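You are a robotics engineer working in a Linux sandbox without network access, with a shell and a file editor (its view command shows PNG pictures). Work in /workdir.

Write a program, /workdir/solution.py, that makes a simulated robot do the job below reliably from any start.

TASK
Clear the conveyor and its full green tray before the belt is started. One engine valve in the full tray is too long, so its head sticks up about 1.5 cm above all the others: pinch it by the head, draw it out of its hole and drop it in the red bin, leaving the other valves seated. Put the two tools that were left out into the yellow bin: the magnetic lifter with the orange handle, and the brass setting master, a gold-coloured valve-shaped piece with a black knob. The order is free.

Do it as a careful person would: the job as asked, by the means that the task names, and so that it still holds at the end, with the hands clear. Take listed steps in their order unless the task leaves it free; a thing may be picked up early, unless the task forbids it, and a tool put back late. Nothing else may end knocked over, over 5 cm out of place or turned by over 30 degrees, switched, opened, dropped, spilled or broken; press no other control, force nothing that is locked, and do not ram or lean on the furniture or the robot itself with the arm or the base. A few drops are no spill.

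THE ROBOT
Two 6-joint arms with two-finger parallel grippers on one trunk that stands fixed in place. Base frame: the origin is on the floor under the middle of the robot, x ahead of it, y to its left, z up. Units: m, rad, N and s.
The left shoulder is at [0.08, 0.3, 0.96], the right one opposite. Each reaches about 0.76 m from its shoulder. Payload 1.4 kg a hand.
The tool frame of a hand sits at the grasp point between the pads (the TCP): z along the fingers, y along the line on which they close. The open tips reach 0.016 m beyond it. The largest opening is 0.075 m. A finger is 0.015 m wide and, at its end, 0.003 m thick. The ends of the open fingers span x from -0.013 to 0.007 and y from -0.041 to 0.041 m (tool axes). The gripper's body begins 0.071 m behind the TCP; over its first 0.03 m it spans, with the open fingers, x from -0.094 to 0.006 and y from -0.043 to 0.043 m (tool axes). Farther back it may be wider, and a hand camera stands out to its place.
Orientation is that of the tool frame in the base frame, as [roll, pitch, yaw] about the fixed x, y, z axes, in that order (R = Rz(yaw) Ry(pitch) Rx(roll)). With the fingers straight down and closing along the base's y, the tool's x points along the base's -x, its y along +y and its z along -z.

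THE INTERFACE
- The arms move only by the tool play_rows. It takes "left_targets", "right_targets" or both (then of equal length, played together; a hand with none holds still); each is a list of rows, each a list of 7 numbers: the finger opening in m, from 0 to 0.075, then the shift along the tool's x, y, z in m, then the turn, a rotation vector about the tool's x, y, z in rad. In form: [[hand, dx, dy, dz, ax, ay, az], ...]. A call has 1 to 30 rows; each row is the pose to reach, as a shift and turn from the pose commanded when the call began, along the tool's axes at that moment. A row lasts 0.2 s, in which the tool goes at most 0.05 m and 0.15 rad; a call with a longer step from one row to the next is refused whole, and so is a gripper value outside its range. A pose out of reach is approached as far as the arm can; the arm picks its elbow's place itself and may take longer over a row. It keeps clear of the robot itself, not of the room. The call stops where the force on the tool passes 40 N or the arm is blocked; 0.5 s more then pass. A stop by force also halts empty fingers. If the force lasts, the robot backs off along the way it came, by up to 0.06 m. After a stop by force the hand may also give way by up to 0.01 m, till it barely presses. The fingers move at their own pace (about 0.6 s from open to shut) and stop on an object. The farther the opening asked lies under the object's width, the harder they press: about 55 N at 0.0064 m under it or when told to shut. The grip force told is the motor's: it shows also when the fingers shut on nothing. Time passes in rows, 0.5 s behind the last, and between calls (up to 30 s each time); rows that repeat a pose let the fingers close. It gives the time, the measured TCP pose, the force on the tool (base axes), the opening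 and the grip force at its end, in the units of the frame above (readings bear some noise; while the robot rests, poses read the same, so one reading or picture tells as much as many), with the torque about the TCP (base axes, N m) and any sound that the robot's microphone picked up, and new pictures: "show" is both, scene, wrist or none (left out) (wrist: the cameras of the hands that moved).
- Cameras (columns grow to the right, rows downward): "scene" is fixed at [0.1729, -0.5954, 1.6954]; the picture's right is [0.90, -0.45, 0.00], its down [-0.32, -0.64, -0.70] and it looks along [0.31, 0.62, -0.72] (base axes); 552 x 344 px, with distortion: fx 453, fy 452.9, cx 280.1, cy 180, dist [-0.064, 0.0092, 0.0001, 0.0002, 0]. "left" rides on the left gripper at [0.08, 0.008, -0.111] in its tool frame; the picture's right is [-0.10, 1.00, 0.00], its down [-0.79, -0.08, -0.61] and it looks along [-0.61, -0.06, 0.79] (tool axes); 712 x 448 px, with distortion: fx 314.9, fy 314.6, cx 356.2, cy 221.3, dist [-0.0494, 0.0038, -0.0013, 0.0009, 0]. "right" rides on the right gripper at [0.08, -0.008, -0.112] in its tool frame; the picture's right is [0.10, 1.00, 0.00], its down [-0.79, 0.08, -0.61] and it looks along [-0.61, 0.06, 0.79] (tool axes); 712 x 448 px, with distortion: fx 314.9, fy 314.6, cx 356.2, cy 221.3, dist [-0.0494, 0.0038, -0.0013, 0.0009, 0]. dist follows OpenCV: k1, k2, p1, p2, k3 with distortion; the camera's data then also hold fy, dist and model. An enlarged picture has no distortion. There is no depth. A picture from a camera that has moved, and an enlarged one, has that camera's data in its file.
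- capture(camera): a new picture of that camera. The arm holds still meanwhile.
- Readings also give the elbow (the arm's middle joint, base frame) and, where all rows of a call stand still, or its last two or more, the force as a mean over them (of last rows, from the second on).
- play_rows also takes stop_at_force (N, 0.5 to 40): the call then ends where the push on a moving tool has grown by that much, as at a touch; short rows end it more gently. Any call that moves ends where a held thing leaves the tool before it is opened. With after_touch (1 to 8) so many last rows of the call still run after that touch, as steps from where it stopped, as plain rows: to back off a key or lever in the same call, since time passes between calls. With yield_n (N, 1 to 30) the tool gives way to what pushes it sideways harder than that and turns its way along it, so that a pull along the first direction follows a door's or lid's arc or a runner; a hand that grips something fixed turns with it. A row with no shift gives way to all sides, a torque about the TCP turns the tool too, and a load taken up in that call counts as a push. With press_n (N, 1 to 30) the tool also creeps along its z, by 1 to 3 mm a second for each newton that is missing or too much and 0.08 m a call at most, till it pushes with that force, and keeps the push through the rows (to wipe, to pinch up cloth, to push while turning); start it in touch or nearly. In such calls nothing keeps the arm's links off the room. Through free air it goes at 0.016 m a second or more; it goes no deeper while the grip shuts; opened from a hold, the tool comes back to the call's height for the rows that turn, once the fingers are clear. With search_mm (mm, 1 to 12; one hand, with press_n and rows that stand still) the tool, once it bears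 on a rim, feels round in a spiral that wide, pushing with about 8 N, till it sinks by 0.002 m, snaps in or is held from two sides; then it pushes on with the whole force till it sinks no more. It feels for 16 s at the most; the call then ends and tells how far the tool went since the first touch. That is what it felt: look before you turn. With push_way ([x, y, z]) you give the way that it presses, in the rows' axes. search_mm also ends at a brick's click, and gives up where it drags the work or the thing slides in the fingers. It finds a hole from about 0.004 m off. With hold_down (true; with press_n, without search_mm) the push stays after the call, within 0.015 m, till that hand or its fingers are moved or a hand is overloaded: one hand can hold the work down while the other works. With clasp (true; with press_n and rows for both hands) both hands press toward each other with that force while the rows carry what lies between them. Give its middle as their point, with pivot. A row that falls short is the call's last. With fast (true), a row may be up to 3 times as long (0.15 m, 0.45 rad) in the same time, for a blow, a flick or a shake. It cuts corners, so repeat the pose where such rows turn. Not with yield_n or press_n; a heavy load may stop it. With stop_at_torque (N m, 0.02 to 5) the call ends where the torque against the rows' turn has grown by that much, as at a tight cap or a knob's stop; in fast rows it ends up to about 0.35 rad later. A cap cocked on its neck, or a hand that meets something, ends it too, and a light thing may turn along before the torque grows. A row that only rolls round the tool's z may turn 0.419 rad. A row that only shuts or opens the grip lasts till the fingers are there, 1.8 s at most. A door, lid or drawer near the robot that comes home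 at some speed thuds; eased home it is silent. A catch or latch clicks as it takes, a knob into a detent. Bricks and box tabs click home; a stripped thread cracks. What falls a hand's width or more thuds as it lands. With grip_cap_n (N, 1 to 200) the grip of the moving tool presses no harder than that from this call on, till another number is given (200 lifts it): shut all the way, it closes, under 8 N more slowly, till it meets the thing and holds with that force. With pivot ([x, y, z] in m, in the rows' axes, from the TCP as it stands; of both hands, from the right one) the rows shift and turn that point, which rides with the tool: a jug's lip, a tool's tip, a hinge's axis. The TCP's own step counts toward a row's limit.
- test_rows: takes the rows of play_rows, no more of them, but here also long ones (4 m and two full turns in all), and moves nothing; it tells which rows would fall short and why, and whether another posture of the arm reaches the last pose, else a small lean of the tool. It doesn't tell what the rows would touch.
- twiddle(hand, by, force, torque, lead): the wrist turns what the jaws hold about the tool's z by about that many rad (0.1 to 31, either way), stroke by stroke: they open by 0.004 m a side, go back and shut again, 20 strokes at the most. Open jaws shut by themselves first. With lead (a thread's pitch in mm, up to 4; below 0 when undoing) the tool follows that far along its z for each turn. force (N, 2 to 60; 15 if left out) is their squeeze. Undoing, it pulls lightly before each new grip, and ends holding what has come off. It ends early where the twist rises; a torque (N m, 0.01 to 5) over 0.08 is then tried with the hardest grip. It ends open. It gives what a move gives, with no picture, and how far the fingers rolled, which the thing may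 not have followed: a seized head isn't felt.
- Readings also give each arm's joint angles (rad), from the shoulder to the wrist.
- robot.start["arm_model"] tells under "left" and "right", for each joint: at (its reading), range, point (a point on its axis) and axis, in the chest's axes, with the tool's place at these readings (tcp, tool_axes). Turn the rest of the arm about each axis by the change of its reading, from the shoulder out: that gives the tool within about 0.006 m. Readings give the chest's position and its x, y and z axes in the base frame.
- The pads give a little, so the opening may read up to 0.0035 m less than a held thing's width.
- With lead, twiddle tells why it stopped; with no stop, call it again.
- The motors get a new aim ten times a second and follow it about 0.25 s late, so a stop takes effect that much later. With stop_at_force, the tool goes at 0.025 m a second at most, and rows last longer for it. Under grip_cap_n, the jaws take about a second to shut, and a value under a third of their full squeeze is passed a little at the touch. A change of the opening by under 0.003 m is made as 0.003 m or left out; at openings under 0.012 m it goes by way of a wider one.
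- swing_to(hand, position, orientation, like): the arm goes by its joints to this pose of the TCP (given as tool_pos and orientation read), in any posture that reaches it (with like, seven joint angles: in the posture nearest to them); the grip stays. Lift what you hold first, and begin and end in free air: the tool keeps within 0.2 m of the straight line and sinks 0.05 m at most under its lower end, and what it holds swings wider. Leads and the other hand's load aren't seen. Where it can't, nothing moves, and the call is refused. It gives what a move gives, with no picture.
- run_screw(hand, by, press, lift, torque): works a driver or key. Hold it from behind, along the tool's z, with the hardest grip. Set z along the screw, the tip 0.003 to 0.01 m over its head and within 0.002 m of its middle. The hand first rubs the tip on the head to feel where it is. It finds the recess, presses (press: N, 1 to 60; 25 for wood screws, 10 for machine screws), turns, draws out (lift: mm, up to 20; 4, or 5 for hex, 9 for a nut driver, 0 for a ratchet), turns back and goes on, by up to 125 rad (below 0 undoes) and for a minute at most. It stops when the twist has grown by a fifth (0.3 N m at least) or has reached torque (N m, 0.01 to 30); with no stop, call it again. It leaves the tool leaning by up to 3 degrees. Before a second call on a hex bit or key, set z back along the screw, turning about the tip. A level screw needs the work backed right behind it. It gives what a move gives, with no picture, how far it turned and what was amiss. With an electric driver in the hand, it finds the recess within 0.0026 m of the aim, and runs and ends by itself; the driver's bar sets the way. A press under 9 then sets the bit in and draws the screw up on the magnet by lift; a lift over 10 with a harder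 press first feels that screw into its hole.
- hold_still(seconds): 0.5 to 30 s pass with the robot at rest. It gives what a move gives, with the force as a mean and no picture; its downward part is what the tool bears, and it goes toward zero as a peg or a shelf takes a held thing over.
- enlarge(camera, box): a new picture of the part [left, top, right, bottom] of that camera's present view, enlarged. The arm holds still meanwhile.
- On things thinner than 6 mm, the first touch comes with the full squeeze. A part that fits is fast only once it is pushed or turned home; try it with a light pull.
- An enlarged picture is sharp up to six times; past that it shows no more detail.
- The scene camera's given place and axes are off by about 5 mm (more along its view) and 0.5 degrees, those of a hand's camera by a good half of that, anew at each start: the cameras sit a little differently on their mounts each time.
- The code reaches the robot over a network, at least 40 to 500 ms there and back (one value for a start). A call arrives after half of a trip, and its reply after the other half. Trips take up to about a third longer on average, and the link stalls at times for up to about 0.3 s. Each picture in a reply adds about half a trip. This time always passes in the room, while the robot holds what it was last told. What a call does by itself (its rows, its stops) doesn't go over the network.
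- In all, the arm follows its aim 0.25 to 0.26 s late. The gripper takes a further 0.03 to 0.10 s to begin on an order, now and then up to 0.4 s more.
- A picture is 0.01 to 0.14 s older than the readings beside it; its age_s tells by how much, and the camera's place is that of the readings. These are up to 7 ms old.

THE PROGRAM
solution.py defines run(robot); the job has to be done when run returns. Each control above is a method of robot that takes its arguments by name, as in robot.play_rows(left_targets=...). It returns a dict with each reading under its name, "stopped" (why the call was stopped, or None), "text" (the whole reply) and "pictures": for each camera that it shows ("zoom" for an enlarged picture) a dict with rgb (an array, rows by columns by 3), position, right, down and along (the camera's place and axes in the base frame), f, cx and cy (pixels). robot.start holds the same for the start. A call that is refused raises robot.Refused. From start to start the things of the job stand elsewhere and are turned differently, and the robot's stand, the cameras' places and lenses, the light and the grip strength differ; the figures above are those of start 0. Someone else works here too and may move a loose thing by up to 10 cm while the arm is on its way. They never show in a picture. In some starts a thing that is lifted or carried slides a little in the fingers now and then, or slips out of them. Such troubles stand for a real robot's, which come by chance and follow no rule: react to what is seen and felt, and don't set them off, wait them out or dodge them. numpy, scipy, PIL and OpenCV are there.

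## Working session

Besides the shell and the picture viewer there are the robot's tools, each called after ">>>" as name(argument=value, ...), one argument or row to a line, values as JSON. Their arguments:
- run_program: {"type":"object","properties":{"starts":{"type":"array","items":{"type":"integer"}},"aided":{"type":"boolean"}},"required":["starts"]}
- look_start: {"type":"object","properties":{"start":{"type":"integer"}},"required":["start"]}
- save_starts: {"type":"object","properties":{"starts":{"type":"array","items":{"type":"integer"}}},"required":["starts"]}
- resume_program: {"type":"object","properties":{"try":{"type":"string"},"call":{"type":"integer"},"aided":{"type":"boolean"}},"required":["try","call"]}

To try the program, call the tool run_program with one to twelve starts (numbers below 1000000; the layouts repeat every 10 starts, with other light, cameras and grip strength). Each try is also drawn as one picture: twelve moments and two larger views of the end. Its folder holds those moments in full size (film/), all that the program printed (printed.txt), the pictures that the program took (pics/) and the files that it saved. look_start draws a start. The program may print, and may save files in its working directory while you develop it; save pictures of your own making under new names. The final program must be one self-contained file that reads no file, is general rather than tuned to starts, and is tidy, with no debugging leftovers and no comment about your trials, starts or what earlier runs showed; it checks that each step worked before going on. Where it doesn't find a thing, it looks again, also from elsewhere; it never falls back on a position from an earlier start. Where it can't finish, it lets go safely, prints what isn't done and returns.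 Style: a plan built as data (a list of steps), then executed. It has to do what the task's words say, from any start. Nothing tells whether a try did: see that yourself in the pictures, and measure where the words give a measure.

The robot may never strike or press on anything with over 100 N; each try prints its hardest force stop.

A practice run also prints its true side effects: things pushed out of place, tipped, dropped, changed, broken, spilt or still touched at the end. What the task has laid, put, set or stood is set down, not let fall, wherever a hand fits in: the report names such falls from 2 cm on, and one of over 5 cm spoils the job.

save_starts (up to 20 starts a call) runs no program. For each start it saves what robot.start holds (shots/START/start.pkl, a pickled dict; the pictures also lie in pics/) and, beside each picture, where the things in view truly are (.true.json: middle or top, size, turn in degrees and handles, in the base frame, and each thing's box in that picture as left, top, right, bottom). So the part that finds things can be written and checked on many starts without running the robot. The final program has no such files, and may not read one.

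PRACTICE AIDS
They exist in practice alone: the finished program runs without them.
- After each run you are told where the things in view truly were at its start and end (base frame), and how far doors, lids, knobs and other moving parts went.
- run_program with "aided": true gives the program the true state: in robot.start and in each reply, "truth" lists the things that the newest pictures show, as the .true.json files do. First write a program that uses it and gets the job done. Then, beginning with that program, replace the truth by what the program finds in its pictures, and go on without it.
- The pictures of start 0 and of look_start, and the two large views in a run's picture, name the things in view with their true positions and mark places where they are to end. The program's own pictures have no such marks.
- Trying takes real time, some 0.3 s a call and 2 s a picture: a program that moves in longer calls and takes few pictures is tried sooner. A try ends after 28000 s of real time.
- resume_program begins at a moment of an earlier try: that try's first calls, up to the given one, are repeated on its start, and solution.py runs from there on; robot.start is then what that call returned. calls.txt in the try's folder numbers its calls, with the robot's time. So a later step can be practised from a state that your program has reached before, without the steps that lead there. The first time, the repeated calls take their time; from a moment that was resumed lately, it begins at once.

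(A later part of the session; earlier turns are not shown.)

View /tmp/m.png

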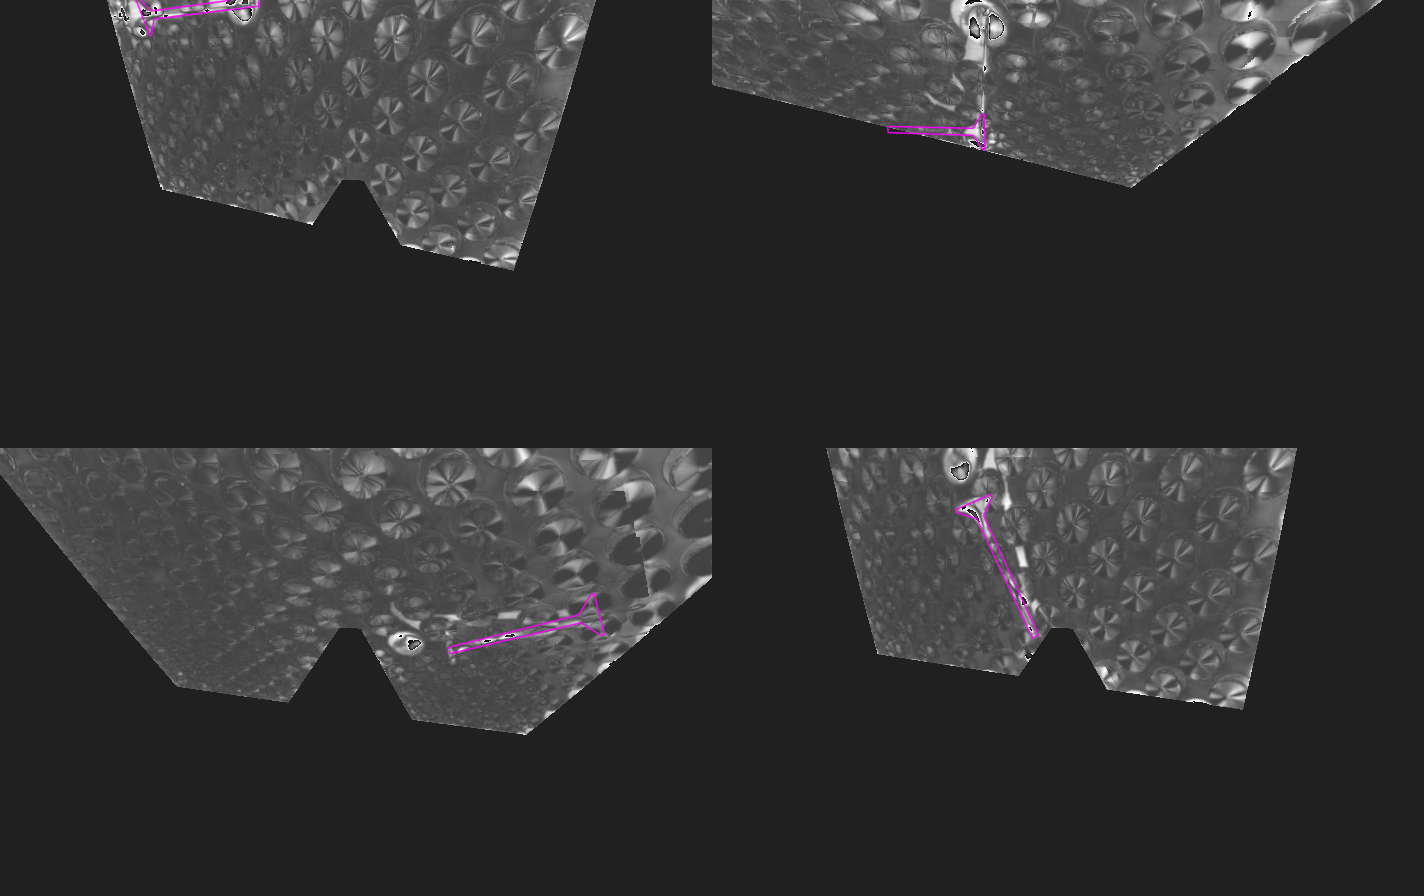

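```bash
cd /workdir; ls; ls dev src; wc -l src/*.py; cat dev/mk.sh dev/mks.sh dev/sab.py dev/wrap.py
```

```text
dev
pics
runs
shots
solution.py
src
start0
dev:
_sol.py
base.py
base2.py
c.py
cal.pkl
calls.py
close.py
depth.py
ed.py
ev.py
evp.py
evv.py
kin.py
lib.py
mk.sh
mks.sh
mont.py
p1.py
parts.py
sab.py
slides.py
t1.py
t10.py
t11.py
t12.py
t13.py
t14.py
t15.py
t16.py
t17.py
t18.py
t19.py
t2.py
t20.py
t21.py
t22.py
t23.py
t24.py
t25.py
t26.py
t27.py
t28.py
t29.py
t3.py
t30.py
t31.py
t32.py
t33.py
t34.py
t4.py
t5.py
t6.py
t7.py
t8.py
t9.py
v.py
vis.py
wrap.py

src:
a_head.py
b_vision.py
c_arm.py
d_cell.py
e_job.py
  210 src/a_head.py
  379 src/b_vision.py
  214 src/c_arm.py
  286 src/d_cell.py
  360 src/e_job.py
 1449 total
#!/bin/bash
cd /workdir
if [ "$1" = final ]; then cat src/*.py > solution.py; else cat src/*.py dev/wrap.py > solution.py; fi
python3 -m py_compile solution.py && rm -rf __pycache__ && wc -l solution.py
#!/bin/bash
# mks.sh 'python settings'
cd /workdir; (cat src/*.py dev/wrap.py dev/sab.py; echo '_SEED=0; _WHO="magn bras long"; _FL=_FM=(0.2,1.0); _FV=(0.05,1.0); _WV=["draw","put>go"]'; echo "$1") > solution.py
python3 -m py_compile solution.py && rm -rf __pycache__ && wc -l solution.py

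# ======== DEV SABOTAGE: opens the fingers mid-carry to exercise the recovery ========
_call0 = _Rob.__getattr__
def _sab(s, name):
    inner = _call0(s, name)
    if name != "play_rows": return inner
    def call(**k):
        if "plan" not in _S:
            rnd = np.random.default_rng(int(abs(s.start["pictures"]["scene"]["position"][0]) * 1e5) + _SEED)
            _S["plan"] = {r.name: [w, f] for r, w, f in [(LIFTER, "put>go", rnd.uniform(*_FL)), (MASTER, "put>go", rnd.uniform(*_FM)),
                          (VALVE, rnd.choice(_WV), rnd.uniform(*_FV))] if r.name[:4] in _WHO}
            _say("SAB plan", _S["plan"])
        h = "left" if "left_targets" in k else "right"; hand = _S["job"].hands[h]; rows = k[h + "_targets"]
        todo = hand.load and _S["plan"].get(hand.load.rod.name)
        if todo and _stack().endswith(todo[0]) and np.abs(np.array(rows)[:, 1:]).max() > 0.01:
            if todo[0] == "draw" and todo[1] > 0.25:
                todo[1] -= 0.25; return inner(**k)
            del _S["plan"][hand.load.rod.name]
            inner(**{h + "_targets": rows[:max(1, int(round(len(rows) * todo[1] * (4 if todo[0] == "draw" else 1))))]})
            inner(**{h + "_targets": [[hand.opening + 0.012] + [0] * 6] * 3})
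            o = dict(inner(**{h + "_targets": [[0] * 7] * 3}, show="both")); _say("SABOTAGE", hand.load.rod.name, o[h + "_tool_pos"], o[h + "_opening"])
            o["stopped"] = "the held thing left the tool"; return o
        return inner(**k)
    return call
_Rob.__getattr__ = _sab


# ======== DEV WRAPPER (not part of the final program) ========
import pickle as _pk, time as _tm, traceback as _tb, sys as _sys, builtins as _bi
_F = open("dbg.txt", "w"); _LOG = {"views": [], "calls": [], "truth": []}; _S = {"job": None, "n": 0, "t": 0, "T": {}}
np.set_printoptions(precision=4, suppress=True, linewidth=220)
def _say(*a): _bi.print(f"[{_S['n']:3d} {_S['t']:6.1f}]", *a, file=_F, flush=True)
def print(*a): _say("PRINT", *a); _bi.print(f"[{_S['n']}]", *a)
def _stack(): return ">".join(f.name for f in _tb.extract_stack() if f.name in vars(Job) and f.name != "__init__")
def _pack(v):
    return dict(png=cv2.imencode(".png", v.rgb.astype(np.uint8))[1], blind=np.packbits(v.blind > 0), position=v.position, axes=v.axes, focal=v.focal, centre=v.centre, dist=v.dist)
class _Rob:
    def __init__(s, r): s.r, s.start, s.Refused = r, r.start, r.Refused; s.see(r.start)
    def see(s, o):
        _S["t"] = o.get("clock", _S["t"])
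        for t in o.get("truth") or []:
            if t["name"] != "engine valve":
                old = _S["T"].get(t["name"]); _S["T"][t["name"]] = t
                if old is None or np.abs(np.subtract(old["centre"], t["centre"])).max() > 0.0015: _say("  truth", t["name"], t["centre"], t.get("yaw"), t.get("tilt"))
    def __getattr__(s, name):
        def call(**k):
            o = getattr(s.r, name)(**k); _S["n"] += 1; s.see(o)
            if o.get("stopped"): _say("STOPPED", o["stopped"])
            if name == "play_rows":
                h = "left" if "left_targets" in k else "right"
                _LOG["calls"].append((_S["n"], _stack(), h, k, {a: b for a, b in o.items() if a not in ("pictures", "truth")}))
            return o
        return call
def _state(): 
    c = _S["job"].cell
    return None if c is None else dict(origin=c.lattice.origin, yaw=c.lattice.yaw, corner=c.corner, bins=dict(c.bins), lying={r.name: p for r, p in c.lying.items()})
def _wrap(owner, name, after):
    f = owner[name] if isinstance(owner, dict) else getattr(owner, name)
    def g(*a, **k):
        n = _S["n"]; o = f(*a, **k); after(o, a, k, _S["n"] - n); return o
    g.__name__ = name
    if isinstance(owner, dict): owner[name] = g
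    else: setattr(owner, name, g)
def _view(o, a, k, n):
    d = dict(view=_pack(o), n=_S["n"], where=_stack(), truth=dict(_S["T"]), cell=_state())
    if isinstance(a[0], Hand):
        h = a[0]; d.update(side=h.side, pose=h.pose(), opening=h.opening, joints=h.joints, camera=(h.camera.position, h.camera.axes), load=h.load and (h.load.rod.name, h.load.middle, h.load.axis))
    _LOG["views"].append(d); _say("view", len(_LOG["views"]) - 1, d["where"], d.get("pose", [""])[0], d.get("opening", ""))
def _settled(o, a, k, n):
    p, R = a[0].pose(); P, Q = a[0].pose(a[1]); _say("settle", n, "calls err", ((p - P) * 1000).round(1), np.degrees(np.linalg.norm(rotation_vector(R.T @ Q))).round(1), "F", a[0].read("contact_force"))
_G = globals()
_wrap(Hand, "look", _view); _wrap(Job, "zoom", _view); _wrap(Hand, "settle", _settled)
_wrap(Hand, "grip", lambda o, a, k, n: _say("grip", round(a[1], 4), "->", a[0].opening, a[0].read("grasp_force")))
_wrap(Hand, "fit_offsets", lambda o, a, k, n: _say("offsets", np.degrees(a[0].offsets).round(2), (a[0].shift * 1000).round(1), "misfit", round(o, 2)))
_wrap(Cell, "miscount", lambda o, a, k, n: _say("miscount", o))
_wrap(Job, "find_tray", lambda o, a, k, n: _say("cell", a[0].cell.tray))
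_wrap(_G, "camera_offset", lambda o, a, k, n: _say("camera_offset", (o * 1000).round(1)))
_wrap(_G, "fit_rod", lambda o, a, k, n: o[1] > 0.25 and _say("fit_rod", a[1].name[:6], o[0], *np.round(o[1:], 2)))
_wrap(_G, "fit_bin", lambda o, a, k, n: _say("fit_bin", a[1], o[0], *np.round(o[1:], 2)))
_wrap(_G, "lock_on_heads", lambda o, a, k, n: _say("lock", o and (len(o[1]), ((o[0].position - a[0].position) * 1000).round(1), np.degrees(rotation_vector(o[0].axes @ a[0].axes.T)).round(2))))
_wrap(_G, "standing_out", lambda o, a, k, n: _say("holes", (o < 0).sum(), "seated of", len(o), "raised", *a[1][o > 0, :2].round(3)))
_wrap(_G, "plan_grasp", lambda o, a, k, n: _say("plan_grasp", a[1].side, o[0], round(o[1], 2)))
_wrap(_G, "plan_release", lambda o, a, k, n: _say("plan_release", o[0], "z", release_pose(a[2], a[3], o[0])[1][:, 2].round(2), round(o[1], 2)))
_wrap(Hand, "check_load", lambda o, a, k, n: _say("load", a[0].load.middle, a[0].load.axis, "world", a[0].pose()[0] + a[0].pose()[1] @ a[0].load.middle))
_wrap(Job, "__init__", lambda o, a, k, n: _S.update(job=a[0]))
_run = run
def run(robot):
    try: _run(_Rob(robot))
    except Exception: _say(_tb.format_exc()); _bi.print("CRASH", _tb.format_exc()[-600:])
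    _pk.dump(_LOG, open("log.pkl", "wb"))
```

```bash
cd /workdir; cat src/a_head.py src/b_vision.py
```

```text
"""Clear the conveyor: the two tools go into the yellow bin, the long valve into the red bin.

The joint readings are off by several degrees, so each hand first calibrates itself: its camera
against its own fingers, and its joints against the lattice of valve heads in the tray. Things are
found by fitting their shapes to pictures, poses are chosen by a small collision-checked search,
and every step is checked by sight or by the grip before the next one begins.
"""
import copy
from collections import namedtuple
from dataclasses import dataclass
from functools import cached_property

import cv2
import numpy as np
from scipy import ndimage
from scipy.optimize import least_squares
from scipy.spatial import cKDTree
from scipy.spatial.transform import Rotation

# ---------------------------------------------------------------- shapes (m)

BELT_Z = 0.805                        # top of the conveyor's bed
HEADS_Z = 0.929                       # rims of the seated valves' heads
HEAD_RADIUS = 0.014
LEAST_RISE, MOST_RISE = 0.006, 0.016  # how far a long valve may stand out
HEAD_SPACING = 0.03312                # to the nearest heads, along the tray's diagonals
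HEADS_SPAN = np.array([0.350, 0.4465])   # between the outermost heads, across and along the belt
TRAY_HALF = np.array([0.197, 0.247])
BIN_RIM = np.array([0.079, 0.0515])   # half length and half width
BIN_BASE = np.array([0.074, 0.0465])
BIN_FLOOR_Z, BIN_RIM_Z = BELT_Z + 0.004, BELT_Z + 0.059
# Strips along the conveyor: distance from its middle line, half width, top.
STRIPS = [(-0.140, 0.020, 0.820), (0.140, 0.020, 0.820),      # chains
          (-0.220, 0.012, 0.870), (0.220, 0.012, 0.870),      # guide rails
          (0.440, 0.200, 1.020)]                              # controls and fixtures behind it

# Edges of a finger that its camera sees: tool x, distance behind the pad's face, tool z.
FINGER_EDGES = np.array([[[7.0, 1.7, 13.2], [7.5, 6.4, -14.5]], [[7.5, 6.4, -14.5], [9.1, 18.9, -46.4]],
                         [[-6.5, 0.0, 15.7], [-18.0, 0.0, 2.5]], [[-18.0, 0.0, 2.5], [-38.3, 1.0, -23.2]]]) / 1000
# Its front and back outline from the tip up: tool x, thickness, tool z.
FINGER_OUTLINE = np.array([[[5, 2.5, 16], [7, 6.5, -14], [8, 19, -46], [8, 27, -68]],
                           [[-6.5, 2.5, 16], [-38, 9, -23], [-64, 18, -48], [-90, 22, -68]]]) / 1000
WIDE_OPEN = 0.075
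HEAD_OPENING = 0.044                  # fits round one head and between its neighbours
HEAD_PINCH = np.array([-0.001, 0.0, 0.0105])  # where the lowest such head lies between the pads (tool axes)
LET_GO = 0.010                        # how far the fingers open to let go
DRAW = 0.105                          # brings the long valve's tip out of its hole
UP = np.array([0.0, 0.0, 1.0])


RED, ORANGE, YELLOW, BRASS, BLACK, STEEL, GREY = range(7)      # colour classes
Part = namedtuple("Part", "start end radius colour taper", defaults=[0.0])


@dataclass(frozen=True, eq=False)
class Rod:
    """A long round thing, made of parts that are given from its tip on."""
    name: str
    parts: tuple
    mark: Part                        # the stretch whose colour tells it from other things
    grip_span: tuple                  # where along it the fingers may close: from, best, to
    grip_width: float
    rest_height: float                # of its middle, and its slope, when it lies on a flat
    rest_slope: float
    easy_fall: float                  # how far its higher end may well sink when it is let go

    @property
    def length(self):
        return self.parts[-1].end

    @property
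    def shank(self):
        return max(self.parts, key=lambda part: part.end - part.start)

    @cached_property
    def outline(self):
        """Points of the outline. Columns: the part, the place from the middle, the offset across, and at a
        part's end the way out along the axis and how far its round face and its taper reach that way."""
        rows = []
        for k, (start, end, radius, _, taper) in enumerate(self.parts):
            rows += [(k, place, side * radius, 0, 0, 0)
                     for place in np.arange(start + taper + 0.001, end, 0.003) for side in (-1, 1)]
            for way, place, slant in ((-1, start + taper, taper), (1, end, 0)):
                covered = self.parts[k + way].radius if 0 <= k + way < len(self.parts) else -1
                rows += [(k, place, share * radius, way, radius * np.sqrt(1 - share ** 2), slant * (1 - abs(share)))
                         for share in (-0.8, -0.6, -0.4, 0, 0.4, 0.6, 0.8) if abs(share) * radius > covered + 0.001]
        return (np.array(rows) - [0, self.length / 2, 0, 0, 0, 0]).T

    def balls(self, middle, axis):
        """Centres and radii of balls that fill the thing, from its tip on."""
        rows = sorted((place, part.radius) for part in self.parts
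                      for place in np.arange(part.end, part.start + part.taper, -0.007))
        places, radii = np.array(rows).T
        places = np.clip(places, 0.4 * radii, self.length - 0.4 * radii) - self.length / 2
        return middle + places[:, None] * axis, radii


LIFTER = Rod("magnetic lifter",
             (Part(0, .010, .008, STEEL), Part(.010, .037, .0033, STEEL), Part(.037, .122, .0095, ORANGE, .004)),
             Part(.045, .115, .005, ORANGE), (.052, .065, .108), .018, .009, 0.0, .008)
MASTER = Rod("brass setting master",
             (Part(0, .092, .0028, BRASS), Part(.092, .103, .014, BRASS, .009), Part(.103, .122, .006, BLACK)),
             Part(.108, .119, .003, BLACK), (.030, .068, .080), .0056, .0095, 0.108, .008)
VALVE = Rod("long valve", (Part(0, .099, .0028, STEEL), Part(.099, .110, .014, STEEL, .009)),
            Part(.040, .100, .0015, GREY), (.030, .070, .085), .0056, .0085, 0.102, .025)
TOOLS = LIFTER, MASTER
BIN_COLOURS = {"red": RED, "yellow": YELLOW}


class Setback(Exception):
    """A step did not work out; it may be tried again."""


# ---------------------------------------------------------------- geometry

def unit(v):
    return v / np.maximum(np.linalg.norm(v, axis=-1, keepdims=True), 1e-9)


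def dot(a, b):
    return (a * b).sum(-1)


def ramp(x, zero, one):
    return np.clip((x - zero) / (one - zero), 0, 1)


def turn(axis, angle):
    vectors = np.asarray(axis, float) * np.asarray(angle, float)[..., None]
    return Rotation.from_rotvec(vectors.reshape(-1, 3)).as_matrix().reshape(vectors.shape + (3,))


def apply(R, v):
    return (R @ np.asarray(v, float)[..., None])[..., 0]


def inverse(R):
    return np.swapaxes(R, -1, -2)


def rotation_vector(R):
    return Rotation.from_matrix(R).as_rotvec()


def angle_about(axis, a, b):
    return np.arctan2(dot(axis, np.cross(a, b)), dot(a, b) - dot(a, axis) * dot(b, axis))


def direction(yaw, slope=0.0):
    yaw, slope = np.broadcast_arrays(yaw, slope)
    return np.stack([np.cos(yaw) * np.cos(slope), np.sin(yaw) * np.cos(slope), np.sin(slope)], -1)


def rod_pose(middle, axis):
    x, y, z = axis.T
    return np.concatenate([middle, np.array([np.arctan2(y, x), np.arcsin(np.clip(z, -1, 1))]).T], -1)


def frame(x, towards_z):
    """Axes with the given x, whose z is as near as it can be to towards_z."""
    y = unit(np.cross(towards_z, x))
    return np.stack([np.broadcast_to(x, y.shape), y, np.cross(x, y)], -1)


def leaning(heading, lean, spin=0.0):
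    """Tool axes: fingers down, then leant towards the heading and spun about their own line."""
    return turn(UP, heading) @ turn([0, 1, 0], np.pi - np.asarray(lean)) @ turn(UP, spin)


def to_local(points, origin, yaw):
    return (points[..., :2] - origin[:2]) @ turn(UP, yaw)[:2, :2]


def combinations(*values):
    return np.stack(np.meshgrid(*values, indexing="ij"), -1).reshape(-1, len(values))


def flat_grid(low, high, z, step):
    xs, ys = np.arange(low[0], high[0], step), np.arange(low[1], high[1], step)
    return combinations(xs, ys, [z]).reshape(len(xs), len(ys), 3)


def search(cost, seeds, spread, rounds=8, batch=300):
    """Minimise cost over rows of parameters, by shrinking random steps from the best rows so far."""
    random = np.random.default_rng(0)
    rows = np.array(seeds, float, ndmin=2)
    costs = np.concatenate([cost(part) for part in np.array_split(rows, 1 + len(rows) // 1000)])
    for k in range(rounds):
        best = np.argsort(costs)[:max(4, 24 - 4 * k)]
        steps = random.normal(size=(batch, rows.shape[1])) * random.uniform(0.2, 1, (batch, 1))
        tried = rows[random.choice(best, batch)] + steps * spread * 0.75 ** k
        rows, costs = np.vstack([rows[best], tried]), np.concatenate([costs[best], cost(tried)])
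    return rows[costs.argmin()], costs.min()


def finger_points(opening):
    """Points along both fingers' edges, in tool axes."""
    edges = np.concatenate([np.linspace(a, b, 5, endpoint=False)
                            for line in FINGER_OUTLINE for a, b in zip(line, line[1:])] + [FINGER_OUTLINE[:, -1]])
    finger = np.vstack([edges * [1, 0, 1], edges]) + np.asarray(opening)[..., None, None] * [0, 0.5, 0]
    return finger, finger * [1, -1, 1]


def hand_balls():
    """Centres (tool axes) and radii of balls that fill the gripper's body, the wrist and the camera."""
    groups = [(combinations(np.linspace(-0.086, 0.0, 7), [-0.038, 0.038], [-0.080]), 0.009),
              (combinations([-0.086, 0.0], np.linspace(-0.025, 0.025, 5), [-0.080]), 0.009),
              (np.array([[-0.044, 0, -0.115]]), 0.040), (np.array([[-0.044, 0, -0.175]]), 0.060),
              (np.array([[0.080, 0, -0.115], [0.045, 0, -0.130]]), 0.022)]
    return np.vstack([g for g, _ in groups]), np.concatenate([np.full(len(g), r) for g, r in groups])

# ---------------------------------------------------------------- pictures

class View:
    """A picture with its camera. Pixels that show the hand itself are blind."""

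    def __init__(self, picture):
        self.rgb = np.asarray(picture["rgb"], np.float32)
        self.size = np.array(self.rgb.shape[1::-1])
        self.position = np.array(picture["position"], float)
        axes = np.column_stack([picture["right"], picture["down"], picture["along"]])
        self.axes = Rotation.from_matrix(axes).as_matrix()
        self.focal = np.array([picture["f"], picture.get("fy", picture["f"])])
        self.centre = np.array([picture["cx"], picture["cy"]])
        self.dist = np.array(picture.get("dist", np.zeros(5)), float)
        self.blind = np.zeros(self.rgb.shape[:2], np.uint8)

    def placed(self, position, axes):
        view = copy.copy(self)
        view.position, view.axes = position, axes
        return view

    def silhouette(self, solids):
        """The pixels that show the solids, each a set of corners."""
        pixels = np.zeros_like(self.blind)
        for corners in solids:
            cv2.fillConvexPoly(pixels, cv2.convexHull(np.rint(self.project(corners)).astype(np.int32)), 1)
        return pixels

    def without(self, pixels, margin):
        """The view, blind also at those pixels and so many more round them."""
        view = copy.copy(self)
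        view.blind = self.blind | cv2.dilate(pixels, np.ones((2 * margin + 1,) * 2))
        for cached in ("smooth", "green", "tone", "classes"):
            vars(view).pop(cached, None)
        return view

    def distort(self, n):
        k1, k2, p1, p2, k3 = self.dist
        x, y = np.clip(n[..., 0], -2, 2), np.clip(n[..., 1], -2, 2)
        r2 = x * x + y * y
        k = 1 + r2 * (k1 + r2 * (k2 + r2 * k3))
        return np.stack([x * k + 2 * p1 * x * y + p2 * (r2 + 2 * x * x),
                         y * k + p1 * (r2 + 2 * y * y) + 2 * p2 * x * y], -1)

    def project(self, points):
        c = (points - self.position) @ self.axes
        return self.distort(c[..., :2] / np.maximum(c[..., 2:], 1e-3)) * self.focal + self.centre

    def on_plane(self, pixels, z):
        n = target = (pixels - self.centre) / self.focal
        for _ in range(8):
            n = n + target - self.distort(n)
        rays = np.concatenate([n, np.ones_like(n[..., :1])], -1) @ self.axes.T
        return self.position + rays * (z - self.position[2]) / np.minimum(rays[..., 2:], -1e-3)

    def sample(self, image, points):
        """The image's values at the points; NaN where they are not seen."""
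        pixels = self.project(points).reshape(-1, 2).astype(np.float32)
        rows = np.resize(pixels, (1 + len(pixels) // 1024, 1024, 2))
        values = cv2.remap(image, rows, None, cv2.INTER_LINEAR, borderValue=(np.nan,) * 4)
        return values.reshape((-1,) + image.shape[2:])[:len(pixels)].reshape(points.shape[:-1] + image.shape[2:])

    def sees(self, points, elevation=0.0):
        steep = unit(self.position - points)[..., 2] > np.sin(np.radians(elevation))
        return steep & np.isfinite(self.sample(self.green, points))

    @cached_property
    def smooth(self):
        return np.where(self.blind[..., None] > 0, np.float32("nan"), cv2.GaussianBlur(self.rgb, (0, 0), 0.8))

    @cached_property
    def green(self):
        r, g, b = np.moveaxis(self.smooth, -1, 0)
        return (g - (r + b) / 2) / (g + 12)

    @cached_property
    def tone(self):
        return np.sqrt(self.smooth + 4)

    @cached_property
    def classes(self):
        """How far each pixel belongs to each colour class. Brass mirrors what is near, so any warm hue will do."""
        r, g, b = np.moveaxis(self.smooth, -1, 0)
        strength, hue = (r - b) / (r + 10), (g - b) / np.maximum(r - b, 1)
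        vivid = ramp(strength, 0.36, 0.54)
        return np.stack([ramp(strength, 0.28, 0.42) * ramp(hue, 0.32, 0.22),
                         vivid * ramp(hue, 0.20, 0.28) * ramp(hue, 0.54, 0.46),
                         vivid * ramp(hue, 0.40, 0.50) * ramp(hue, 1.35, 1.10),
                         vivid * ramp(hue, 0.08, 0.20) * ramp(hue, 1.35, 1.10),
                         ramp(r / np.median(self.rgb[..., 0]), 0.85, 0.5) * ramp(strength, 0.55, 0.4),
                         ramp(self.green, 0.35, 0.22),
                         ramp(np.ptp(self.smooth, axis=-1) / (self.smooth.max(-1) + 10), 0.45, 0.33)], -1)


def camera_offset(shots):
    """How far a hand's camera sits off its stated place, from (view in tool axes, opening) pairs."""
    lines = []
    for view, opening in shots:
        tone = cv2.GaussianBlur(np.sqrt(view.rgb + 4), (0, 0), 1.0)
        gx, gy = cv2.Sobel(tone, -1, 1, 0) / 8, cv2.Sobel(tone, -1, 0, 1) / 8
        for side in (-1, 1):
            for a, b in FINGER_EDGES:
                points = (np.linspace(a, b, 12) + [0, opening / 2, 0]) * [1, side, 1]
                ends = view.project(points[[0, -1]])
                dx, dy = unit(ends[1] - ends[0]).tolist()
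                edge = np.linalg.norm(gx * dy - gy * dx, axis=2) - np.linalg.norm(gx * dx + gy * dy, axis=2)
                lines.append((view, points, np.maximum(edge, 0) / (np.abs(edge) + 0.5)))
    offset = np.zeros(3)
    for step, counts in ((0.001, (8, 8, 8)), (0.0003, (4, 4, 4))):
        steps = combinations(*(np.arange(-n, n + 1) for n in counts)) * [step, step, 2.5 * step]
        tried = offset + steps @ shots[0][0].axes.T
        fit = sum(np.nansum(view.sample(edge, points - tried[:, None]), 1) for view, points, edge in lines)
        offset = tried[fit.argmax()]
    return offset


# ---------------------------------------------------------------- the tray's lattice of heads

@dataclass
class Lattice:
    """Where the tray has holes, or would have if it went on: one of them, and the yaw of its short side."""
    origin: np.ndarray
    yaw: float

    @property
    def steps(self):
        return HEAD_SPACING * direction(self.yaw + np.pi / 4 + np.array([0, np.pi / 2]))

    def nearest(self, points):
        return self.origin + np.round((points - self.origin) @ self.steps.T / HEAD_SPACING ** 2) @ self.steps

    def in_view(self, view, elevation):
        middle = self.nearest(np.clip(view.on_plane(view.size / 2, HEADS_Z), self.origin - 0.2, self.origin + 0.2))
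        holes = middle + combinations(np.arange(-18, 19), np.arange(-18, 19)) @ self.steps
        return holes[view.sees(holes, elevation)]


def head_blobs(view):
    """Rough middles of the round, non-green patches of a head's size."""
    grid = flat_grid((0.2, -0.9), (0.95, 0.6), HEADS_Z, 0.001)
    seen = view.sees(grid, 20)
    green = np.nan_to_num(view.sample(view.green, grid))
    level = cv2.blur(cv2.dilate(cv2.blur(green, (3, 3)), np.ones((35, 35))), (15, 15))
    metal = (green < 0.5 * level) | (level < 0.12) | ~seen
    depth = cv2.GaussianBlur(cv2.distanceTransform(metal.astype(np.uint8), cv2.DIST_L2, 5), (0, 0), 2)
    peaks = (depth == cv2.dilate(depth, np.ones((21, 21)))) & (depth > 7) & (depth < 17)
    return grid[peaks & (cv2.erode(seen.astype(np.uint8), np.ones((15, 15))) > 0)]


def largest_lattice(points):
    """The largest set of points that is a square lattice seen in perspective, and their places in it."""
    best = np.zeros(0, int), np.zeros((0, 2))
    flat, tried = points[:, :2].copy(), np.zeros(len(points), bool)
    for seed in range(len(points) if len(points) > 8 else 0):
        distances, around = cKDTree(flat).query(flat[seed], 5)
        arms = flat[around[1:]] - flat[seed]
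        order = np.argsort(np.arctan2(arms[:, 1], arms[:, 0]))
        lopsided = np.abs(arms[order[:2]] + arms[order[2:]]).max() > 0.008
        if tried[seed] or lopsided or distances[1] < 0.022 or distances[4] > 0.045:
            continue
        members, places = np.r_[seed, around[1:][order]], np.array([[0., 0], [1, 0], [0, 1], [-1, 0], [0, -1]])
        for _ in range(12):
            if len(members) > 8:
                mapping = cv2.findHomography(flat[members], places)[0]
            else:
                affine = np.linalg.lstsq(np.c_[flat[members], np.ones(len(members))], places, rcond=None)[0]
                mapping = np.vstack([affine.T, [0, 0, 1]])
            if mapping is None:
                break
            mapped = cv2.perspectiveTransform(flat[None], mapping)[0]
            whole = np.round(mapped)
            fits = (np.linalg.norm(mapped - whole, axis=1) < 0.16) & (cKDTree(places).query(whole)[0] < 2.1)
            if fits.sum() <= len(members):
                break
            members, places = np.flatnonzero(fits), whole[fits]
        tried[members] = True
        if len(members) > len(best[0]):
            best = members, places
    return best


def head_middles(view, holes, reach=0.004):
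    """Fit a circle to the outline of the head over each hole: the middles, and which were found."""
    outward = direction(np.linspace(0, 2 * np.pi, 36, endpoint=False))
    radii = HEAD_RADIUS + np.arange(-reach, reach, 0.0004)
    profiles = view.sample(view.green, holes[:, None, None] + outward[:, None] * radii[:, None])
    middles, found = holes.copy(), np.zeros(len(holes), bool)
    for k, profile in enumerate(profiles):
        seen = np.isfinite(profile).all(1)
        if seen.sum() < 24:
            continue
        tray, metal = np.percentile(profile[seen].max(1), 60), np.median(profile[seen, 0])
        first = (profile > (tray + metal) / 2).argmax(1)
        spokes = np.flatnonzero(seen & (first > 0))
        if tray - metal < 0.08 or len(spokes) < 18:
            continue
        before, after = profile[spokes, first[spokes] - 1], profile[spokes, first[spokes]]
        edge = radii[first[spokes] - 1] + 0.0004 * ((tray + metal) / 2 - before) / (after - before)
        terms, weights = np.c_[outward[spokes, :2], np.ones(len(spokes))], np.ones(len(spokes))
        for _ in range(5):
            circle = np.linalg.lstsq(terms * weights[:, None], edge * weights, rcond=None)[0]
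            misfit = edge - terms @ circle
            weights = 1 / np.hypot(1, misfit / 0.0005)
        found[k] = (np.abs(misfit) < 0.001).sum() >= 17 and abs(circle[2] - HEAD_RADIUS) < 0.002
        middles[k, :2] += circle[:2]
    return middles, found


def align(view, holes, pixels):
    """The view, placed so that the pixels look at the holes."""
    def moved(x):
        return view.placed(view.position + x[:3], Rotation.from_rotvec(x[3:]).as_matrix() @ view.axes)

    def misfit(x):
        return np.r_[(moved(x).on_plane(pixels, HEADS_Z) - holes)[:, :2].ravel() / 0.0005, x[:3] / 0.02, x[3:] / 0.1]

    return moved(least_squares(misfit, np.zeros(6), loss="soft_l1", x_scale=[0.01] * 3 + [0.05] * 3).x)


def lock_on_heads(view, lattice):
    """Place a nearly right view by the seated heads: the view and those heads, or None."""
    view = max((view.placed(view.position + rise * UP, view.axes) for rise in (0, -0.004, 0.004, -0.008, 0.008)),
               key=lambda guess: head_middles(guess, lattice.in_view(guess, 17))[1].sum())
    for reach in (0.005, 0.003):
        holes = lattice.in_view(view, 17)
        middles, found = head_middles(view, holes, reach)
        if found.sum() < 7:
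            return None
        view = align(view, holes[found], view.project(middles[found]))
    return view, holes[found]


def discover_lattice(view):
    """Find the lattice with nothing known of it: the view, placed to suit, and the lattice, or None."""
    blobs = head_blobs(view)
    members, places = largest_lattice(blobs)
    if len(members) < 10:
        return None
    heads, places = blobs[members], places - np.round(places.mean(0))
    diagonal = np.angle(np.vdot((places - places.mean(0)) @ [1, 1j], (heads - heads.mean(0)) @ [1, 1j, 0]))
    holes = places @ Lattice(None, diagonal - np.pi / 4).steps
    origin = (heads - holes).mean(0)
    return align(view, origin + holes, view.project(heads)), Lattice(origin, diagonal % (np.pi / 2) - np.pi / 4)


def unpatterned(view, lattice):
    """A grey picture of what does not repeat from one hole of the tray to the next."""
    points = view.on_plane(np.dstack(np.meshgrid(*map(np.arange, view.size))), HEADS_Z)
    differences = np.sort([np.linalg.norm(view.sample(view.tone, points + shift) - view.tone, axis=-1)
                           for shift in combinations([-1, 0, 1], [-1, 0, 1]) @ lattice.steps], 0)
    return np.dstack([(np.nan_to_num(np.fmax.reduce(differences[:4])) + 6) ** 2] * 3)


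def standing_out(view, holes):
    """Per hole: 1 if its head is seen to stand out, -1 if it is seen seated, else 0."""
    sight = unit(holes - view.position)
    away = unit(sight * [1, 1, 0])
    verdicts = np.zeros(len(holes))
    for guess in np.linspace(MOST_RISE, 0, 6):
        middles, found = head_middles(view, holes + guess * UP)
        rise = guess - dot(middles - holes, away) * sight[:, 2] / dot(sight, away)
        found &= (np.abs(np.cross(away, middles - holes)[:, 2]) < 0.002) & (rise < MOST_RISE + 0.002)
        verdicts[found] = np.sign(rise[found] - 0.6 * LEAST_RISE)
    return verdicts * (view.sees(holes, 30) & ~view.sees(holes, 62))


# ---------------------------------------------------------------- bins and rods

def outline_evidence(view, points, outward, colours, far_side=None):
    """How well each point shows as the sharp edge of a patch of its colour; NaN where it is not seen.

    With points beyond the patch's far side, a mere blend of what lies on its two sides does not count.
    """
    inside, outside = (view.sample(view.classes, points + k * outward)[:, np.arange(len(colours)), colours]
                       for k in (-1, 1))
    inner, outer, farther = view.sample(view.tone, np.stack([points + k * outward for k in (-1, 1, 2.5)]))
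    texture = np.nan_to_num(np.linalg.norm(farther - outer, axis=-1))
    if far_side is not None:
        span = np.nan_to_num(view.sample(view.tone, far_side) - outer)
        outer = outer + span * ramp(dot(inner - outer, span), 0, dot(span, span) + 1e-6)[..., None]
    step = np.maximum(np.linalg.norm(inner - outer, axis=-1) - texture, 0)
    return inside * (0.5 * (1 - outside) + (0.5 + 0.5 * outside) * step / (step + 0.7))


def agreement(evidence, piece):
    """How well an outline shows as a whole, from 0 to 1: each piece has to. Four pieces make a part."""
    pieces = np.unique(piece).astype(int)
    members = pieces[:, None] == piece
    weights = members.sum(1) ** 0.7
    weights /= np.sqrt(np.bincount(pieces // 4, weights))[pieces // 4]
    means = np.nan_to_num(evidence, nan=0.2) @ members.T / members.sum(1)
    return np.exp(np.average(np.log(means + 0.05), 1, weights)) - 0.05


def bin_evidence(view, colour, poses, margin):
    """Per pose (x, y, yaw, how much higher it stands to this camera): how well the bin's rim shows."""
    places = np.vstack([combinations([-1, 1], np.linspace(-0.75, 0.75, 8), [0]),
                        combinations([-1, 1], np.linspace(-0.85, 0.85, 10), [0])[:, [1, 0, 2]]])
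    axes = inverse(turn(UP, poses[:, 2]))
    rim = (poses[:, [0, 1, 3]] + BIN_RIM_Z * UP)[:, None] + places * [*BIN_RIM, 0] @ axes
    found = outline_evidence(view, rim, margin * np.trunc(places) @ axes, np.full(len(places), colour))
    return agreement(found, np.repeat(range(4), [8, 8, 10, 10]))


def fit_bin(view, colour, corners, known=None):
    """The bin's best pose within the corners, rather near the known one, and how well it shows there."""
    grid = flat_grid(corners.min(0), corners.max(0), BIN_RIM_Z - 0.015, 0.008)
    cover = cv2.blur(np.nan_to_num(view.sample(view.classes, grid)[..., colour]), (6, 6))
    places = grid.reshape(-1, 3)[np.argsort(-cover.ravel())[:300]]
    seeds = [[x, y, yaw, 0] for x, y, _ in places for yaw in np.radians(np.arange(0, 180, 12))]

    def cost(poses):
        moved = 0 if known is None else np.linalg.norm((poses - known) * [1, 1, 0.07, 0], axis=1)
        return (0.15 * ramp(moved, 0.01, 0.05) + 0.05 * (poses[:, 3] / 0.01) ** 2
                - 0.3 * bin_evidence(view, colour, poses, 0.006) - 0.7 * bin_evidence(view, colour, poses, 0.002))

    pose, _ = min((search(cost, rows, [0.012, 0.012, 0.12, 0.008], rounds=12, batch=200)
                   for rows in (seeds, known) if rows is not None), key=lambda option: option[1])
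    return pose, bin_evidence(view, colour, pose[None], 0.002)[0]


def rod_evidence(view, rod, poses):
    """Per pose (x, y, z, yaw, slope): how well the rod's parts show, each by its sides and ends."""
    part, place, offset, way, face, taper = rod.outline
    axis = direction(poses[:, 3], poses[:, 4])[:, None]
    centres = poses[:, None, :3] + place[:, None] * axis
    sight = unit(centres - view.position)
    across = unit(np.cross(axis, sight))
    onward = way[:, None] * np.cross(sight, across)
    reach = np.maximum(face * np.abs(dot(axis, sight)), taper * np.abs(dot(axis, onward)))
    points = centres + offset[:, None] * across + reach[..., None] * onward
    margin = np.maximum(0.0012, 1.6 * np.linalg.norm(poses[:, :3] - view.position, axis=1) / view.focal[0])
    outward = margin[:, None, None] * (1.3 * onward + (np.sign(offset) * (way == 0))[:, None] * across)
    far_side = None
    if rod.shank.colour == STEEL:     # with no colour of its own, the edge of a shadow would pass for it
        far_side = np.where(way[:, None], points + outward, 2 * centres - points - outward)
    found = outline_evidence(view, points, outward, [rod.parts[int(k)].colour for k in part], far_side)
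    return agreement(found, 4 * part + np.where(way, 2 + (way > 0), offset > 0)) * ramp(margin, 0.0034, 0.0026)


def mark_evidence(view, rod, poses):
    """Per pose: how much of the rod's mark shows. From near its own line, a rod tells nothing."""
    start, end, radius, colour, _ = rod.mark
    axis, sight = direction(poses[:, 3], poses[:, 4]), unit(poses[:, :3] - view.position)
    centres = poses[:, :3] + (np.linspace(start, end, 8) - rod.length / 2)[:, None, None] * axis
    points = centres + np.array([-radius, 0, radius])[:, None, None, None] * unit(np.cross(axis, sight))
    shown = np.nan_to_num(view.sample(view.classes, points)[..., colour]).max(0).mean(0)
    return shown * ramp(np.abs(dot(axis, sight)), 0.9, 0.65)


def rod_seeds(view, rod, corners, height, slopes):
    """Poses of the rod with its middle at the height, wherever the picture has lines of its colour."""
    grid = flat_grid(corners.min(0), corners.max(0), height, 0.001)
    tone = view.sample(view.tone, grid)
    gx, gy = np.nan_to_num(np.gradient(tone, axis=(0, 1)))
    twice = ((gx + 1j * gy) ** 2).sum(-1)
    twice = ndimage.gaussian_filter(twice / (np.abs(twice) + 0.1), 2 + 500 * rod.grip_width / 2)[::3, ::3]
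    grid = grid[::3, ::3]
    weight = (np.abs(twice) * np.nan_to_num(view.sample(view.classes, grid)[..., rod.shank.colour])).ravel()
    best = np.argsort(-weight)[:np.clip((weight > 0.04).sum(), 1, 2500)]
    places, level = grid.reshape(-1, 3)[best], direction(np.angle(twice).ravel()[best] / 2 + np.pi / 2)
    rising = unit(np.cross(level, np.cross(view.position - places, level)))    # keeps the line's look
    seeds = []
    for way, slope in combinations([-1, 1], slopes):
        share = np.clip(np.sin(slope) / rising[:, 2:], -1, 1)
        seeds.append(rod_pose(places, way * np.sqrt(1 - share ** 2) * level + share * rising))
    return np.vstack(seeds)


def fit_rod(view, rod, seeds, spread, doubt):
    """The rod's best pose near the seeds, and how well it shows there, less the doubt about that pose."""
    pose, cost = search(lambda poses: doubt(poses) - rod_evidence(view, rod, poses), seeds, spread, rounds=10)
    return pose, -cost


def change(poses, pose):
    """How much the rod's poses differ from one, in centimetres or the like turn."""
    return np.linalg.norm((poses - pose)[:, [0, 1, 3]] / [0.01, 0.01, 0.15], axis=1)
```

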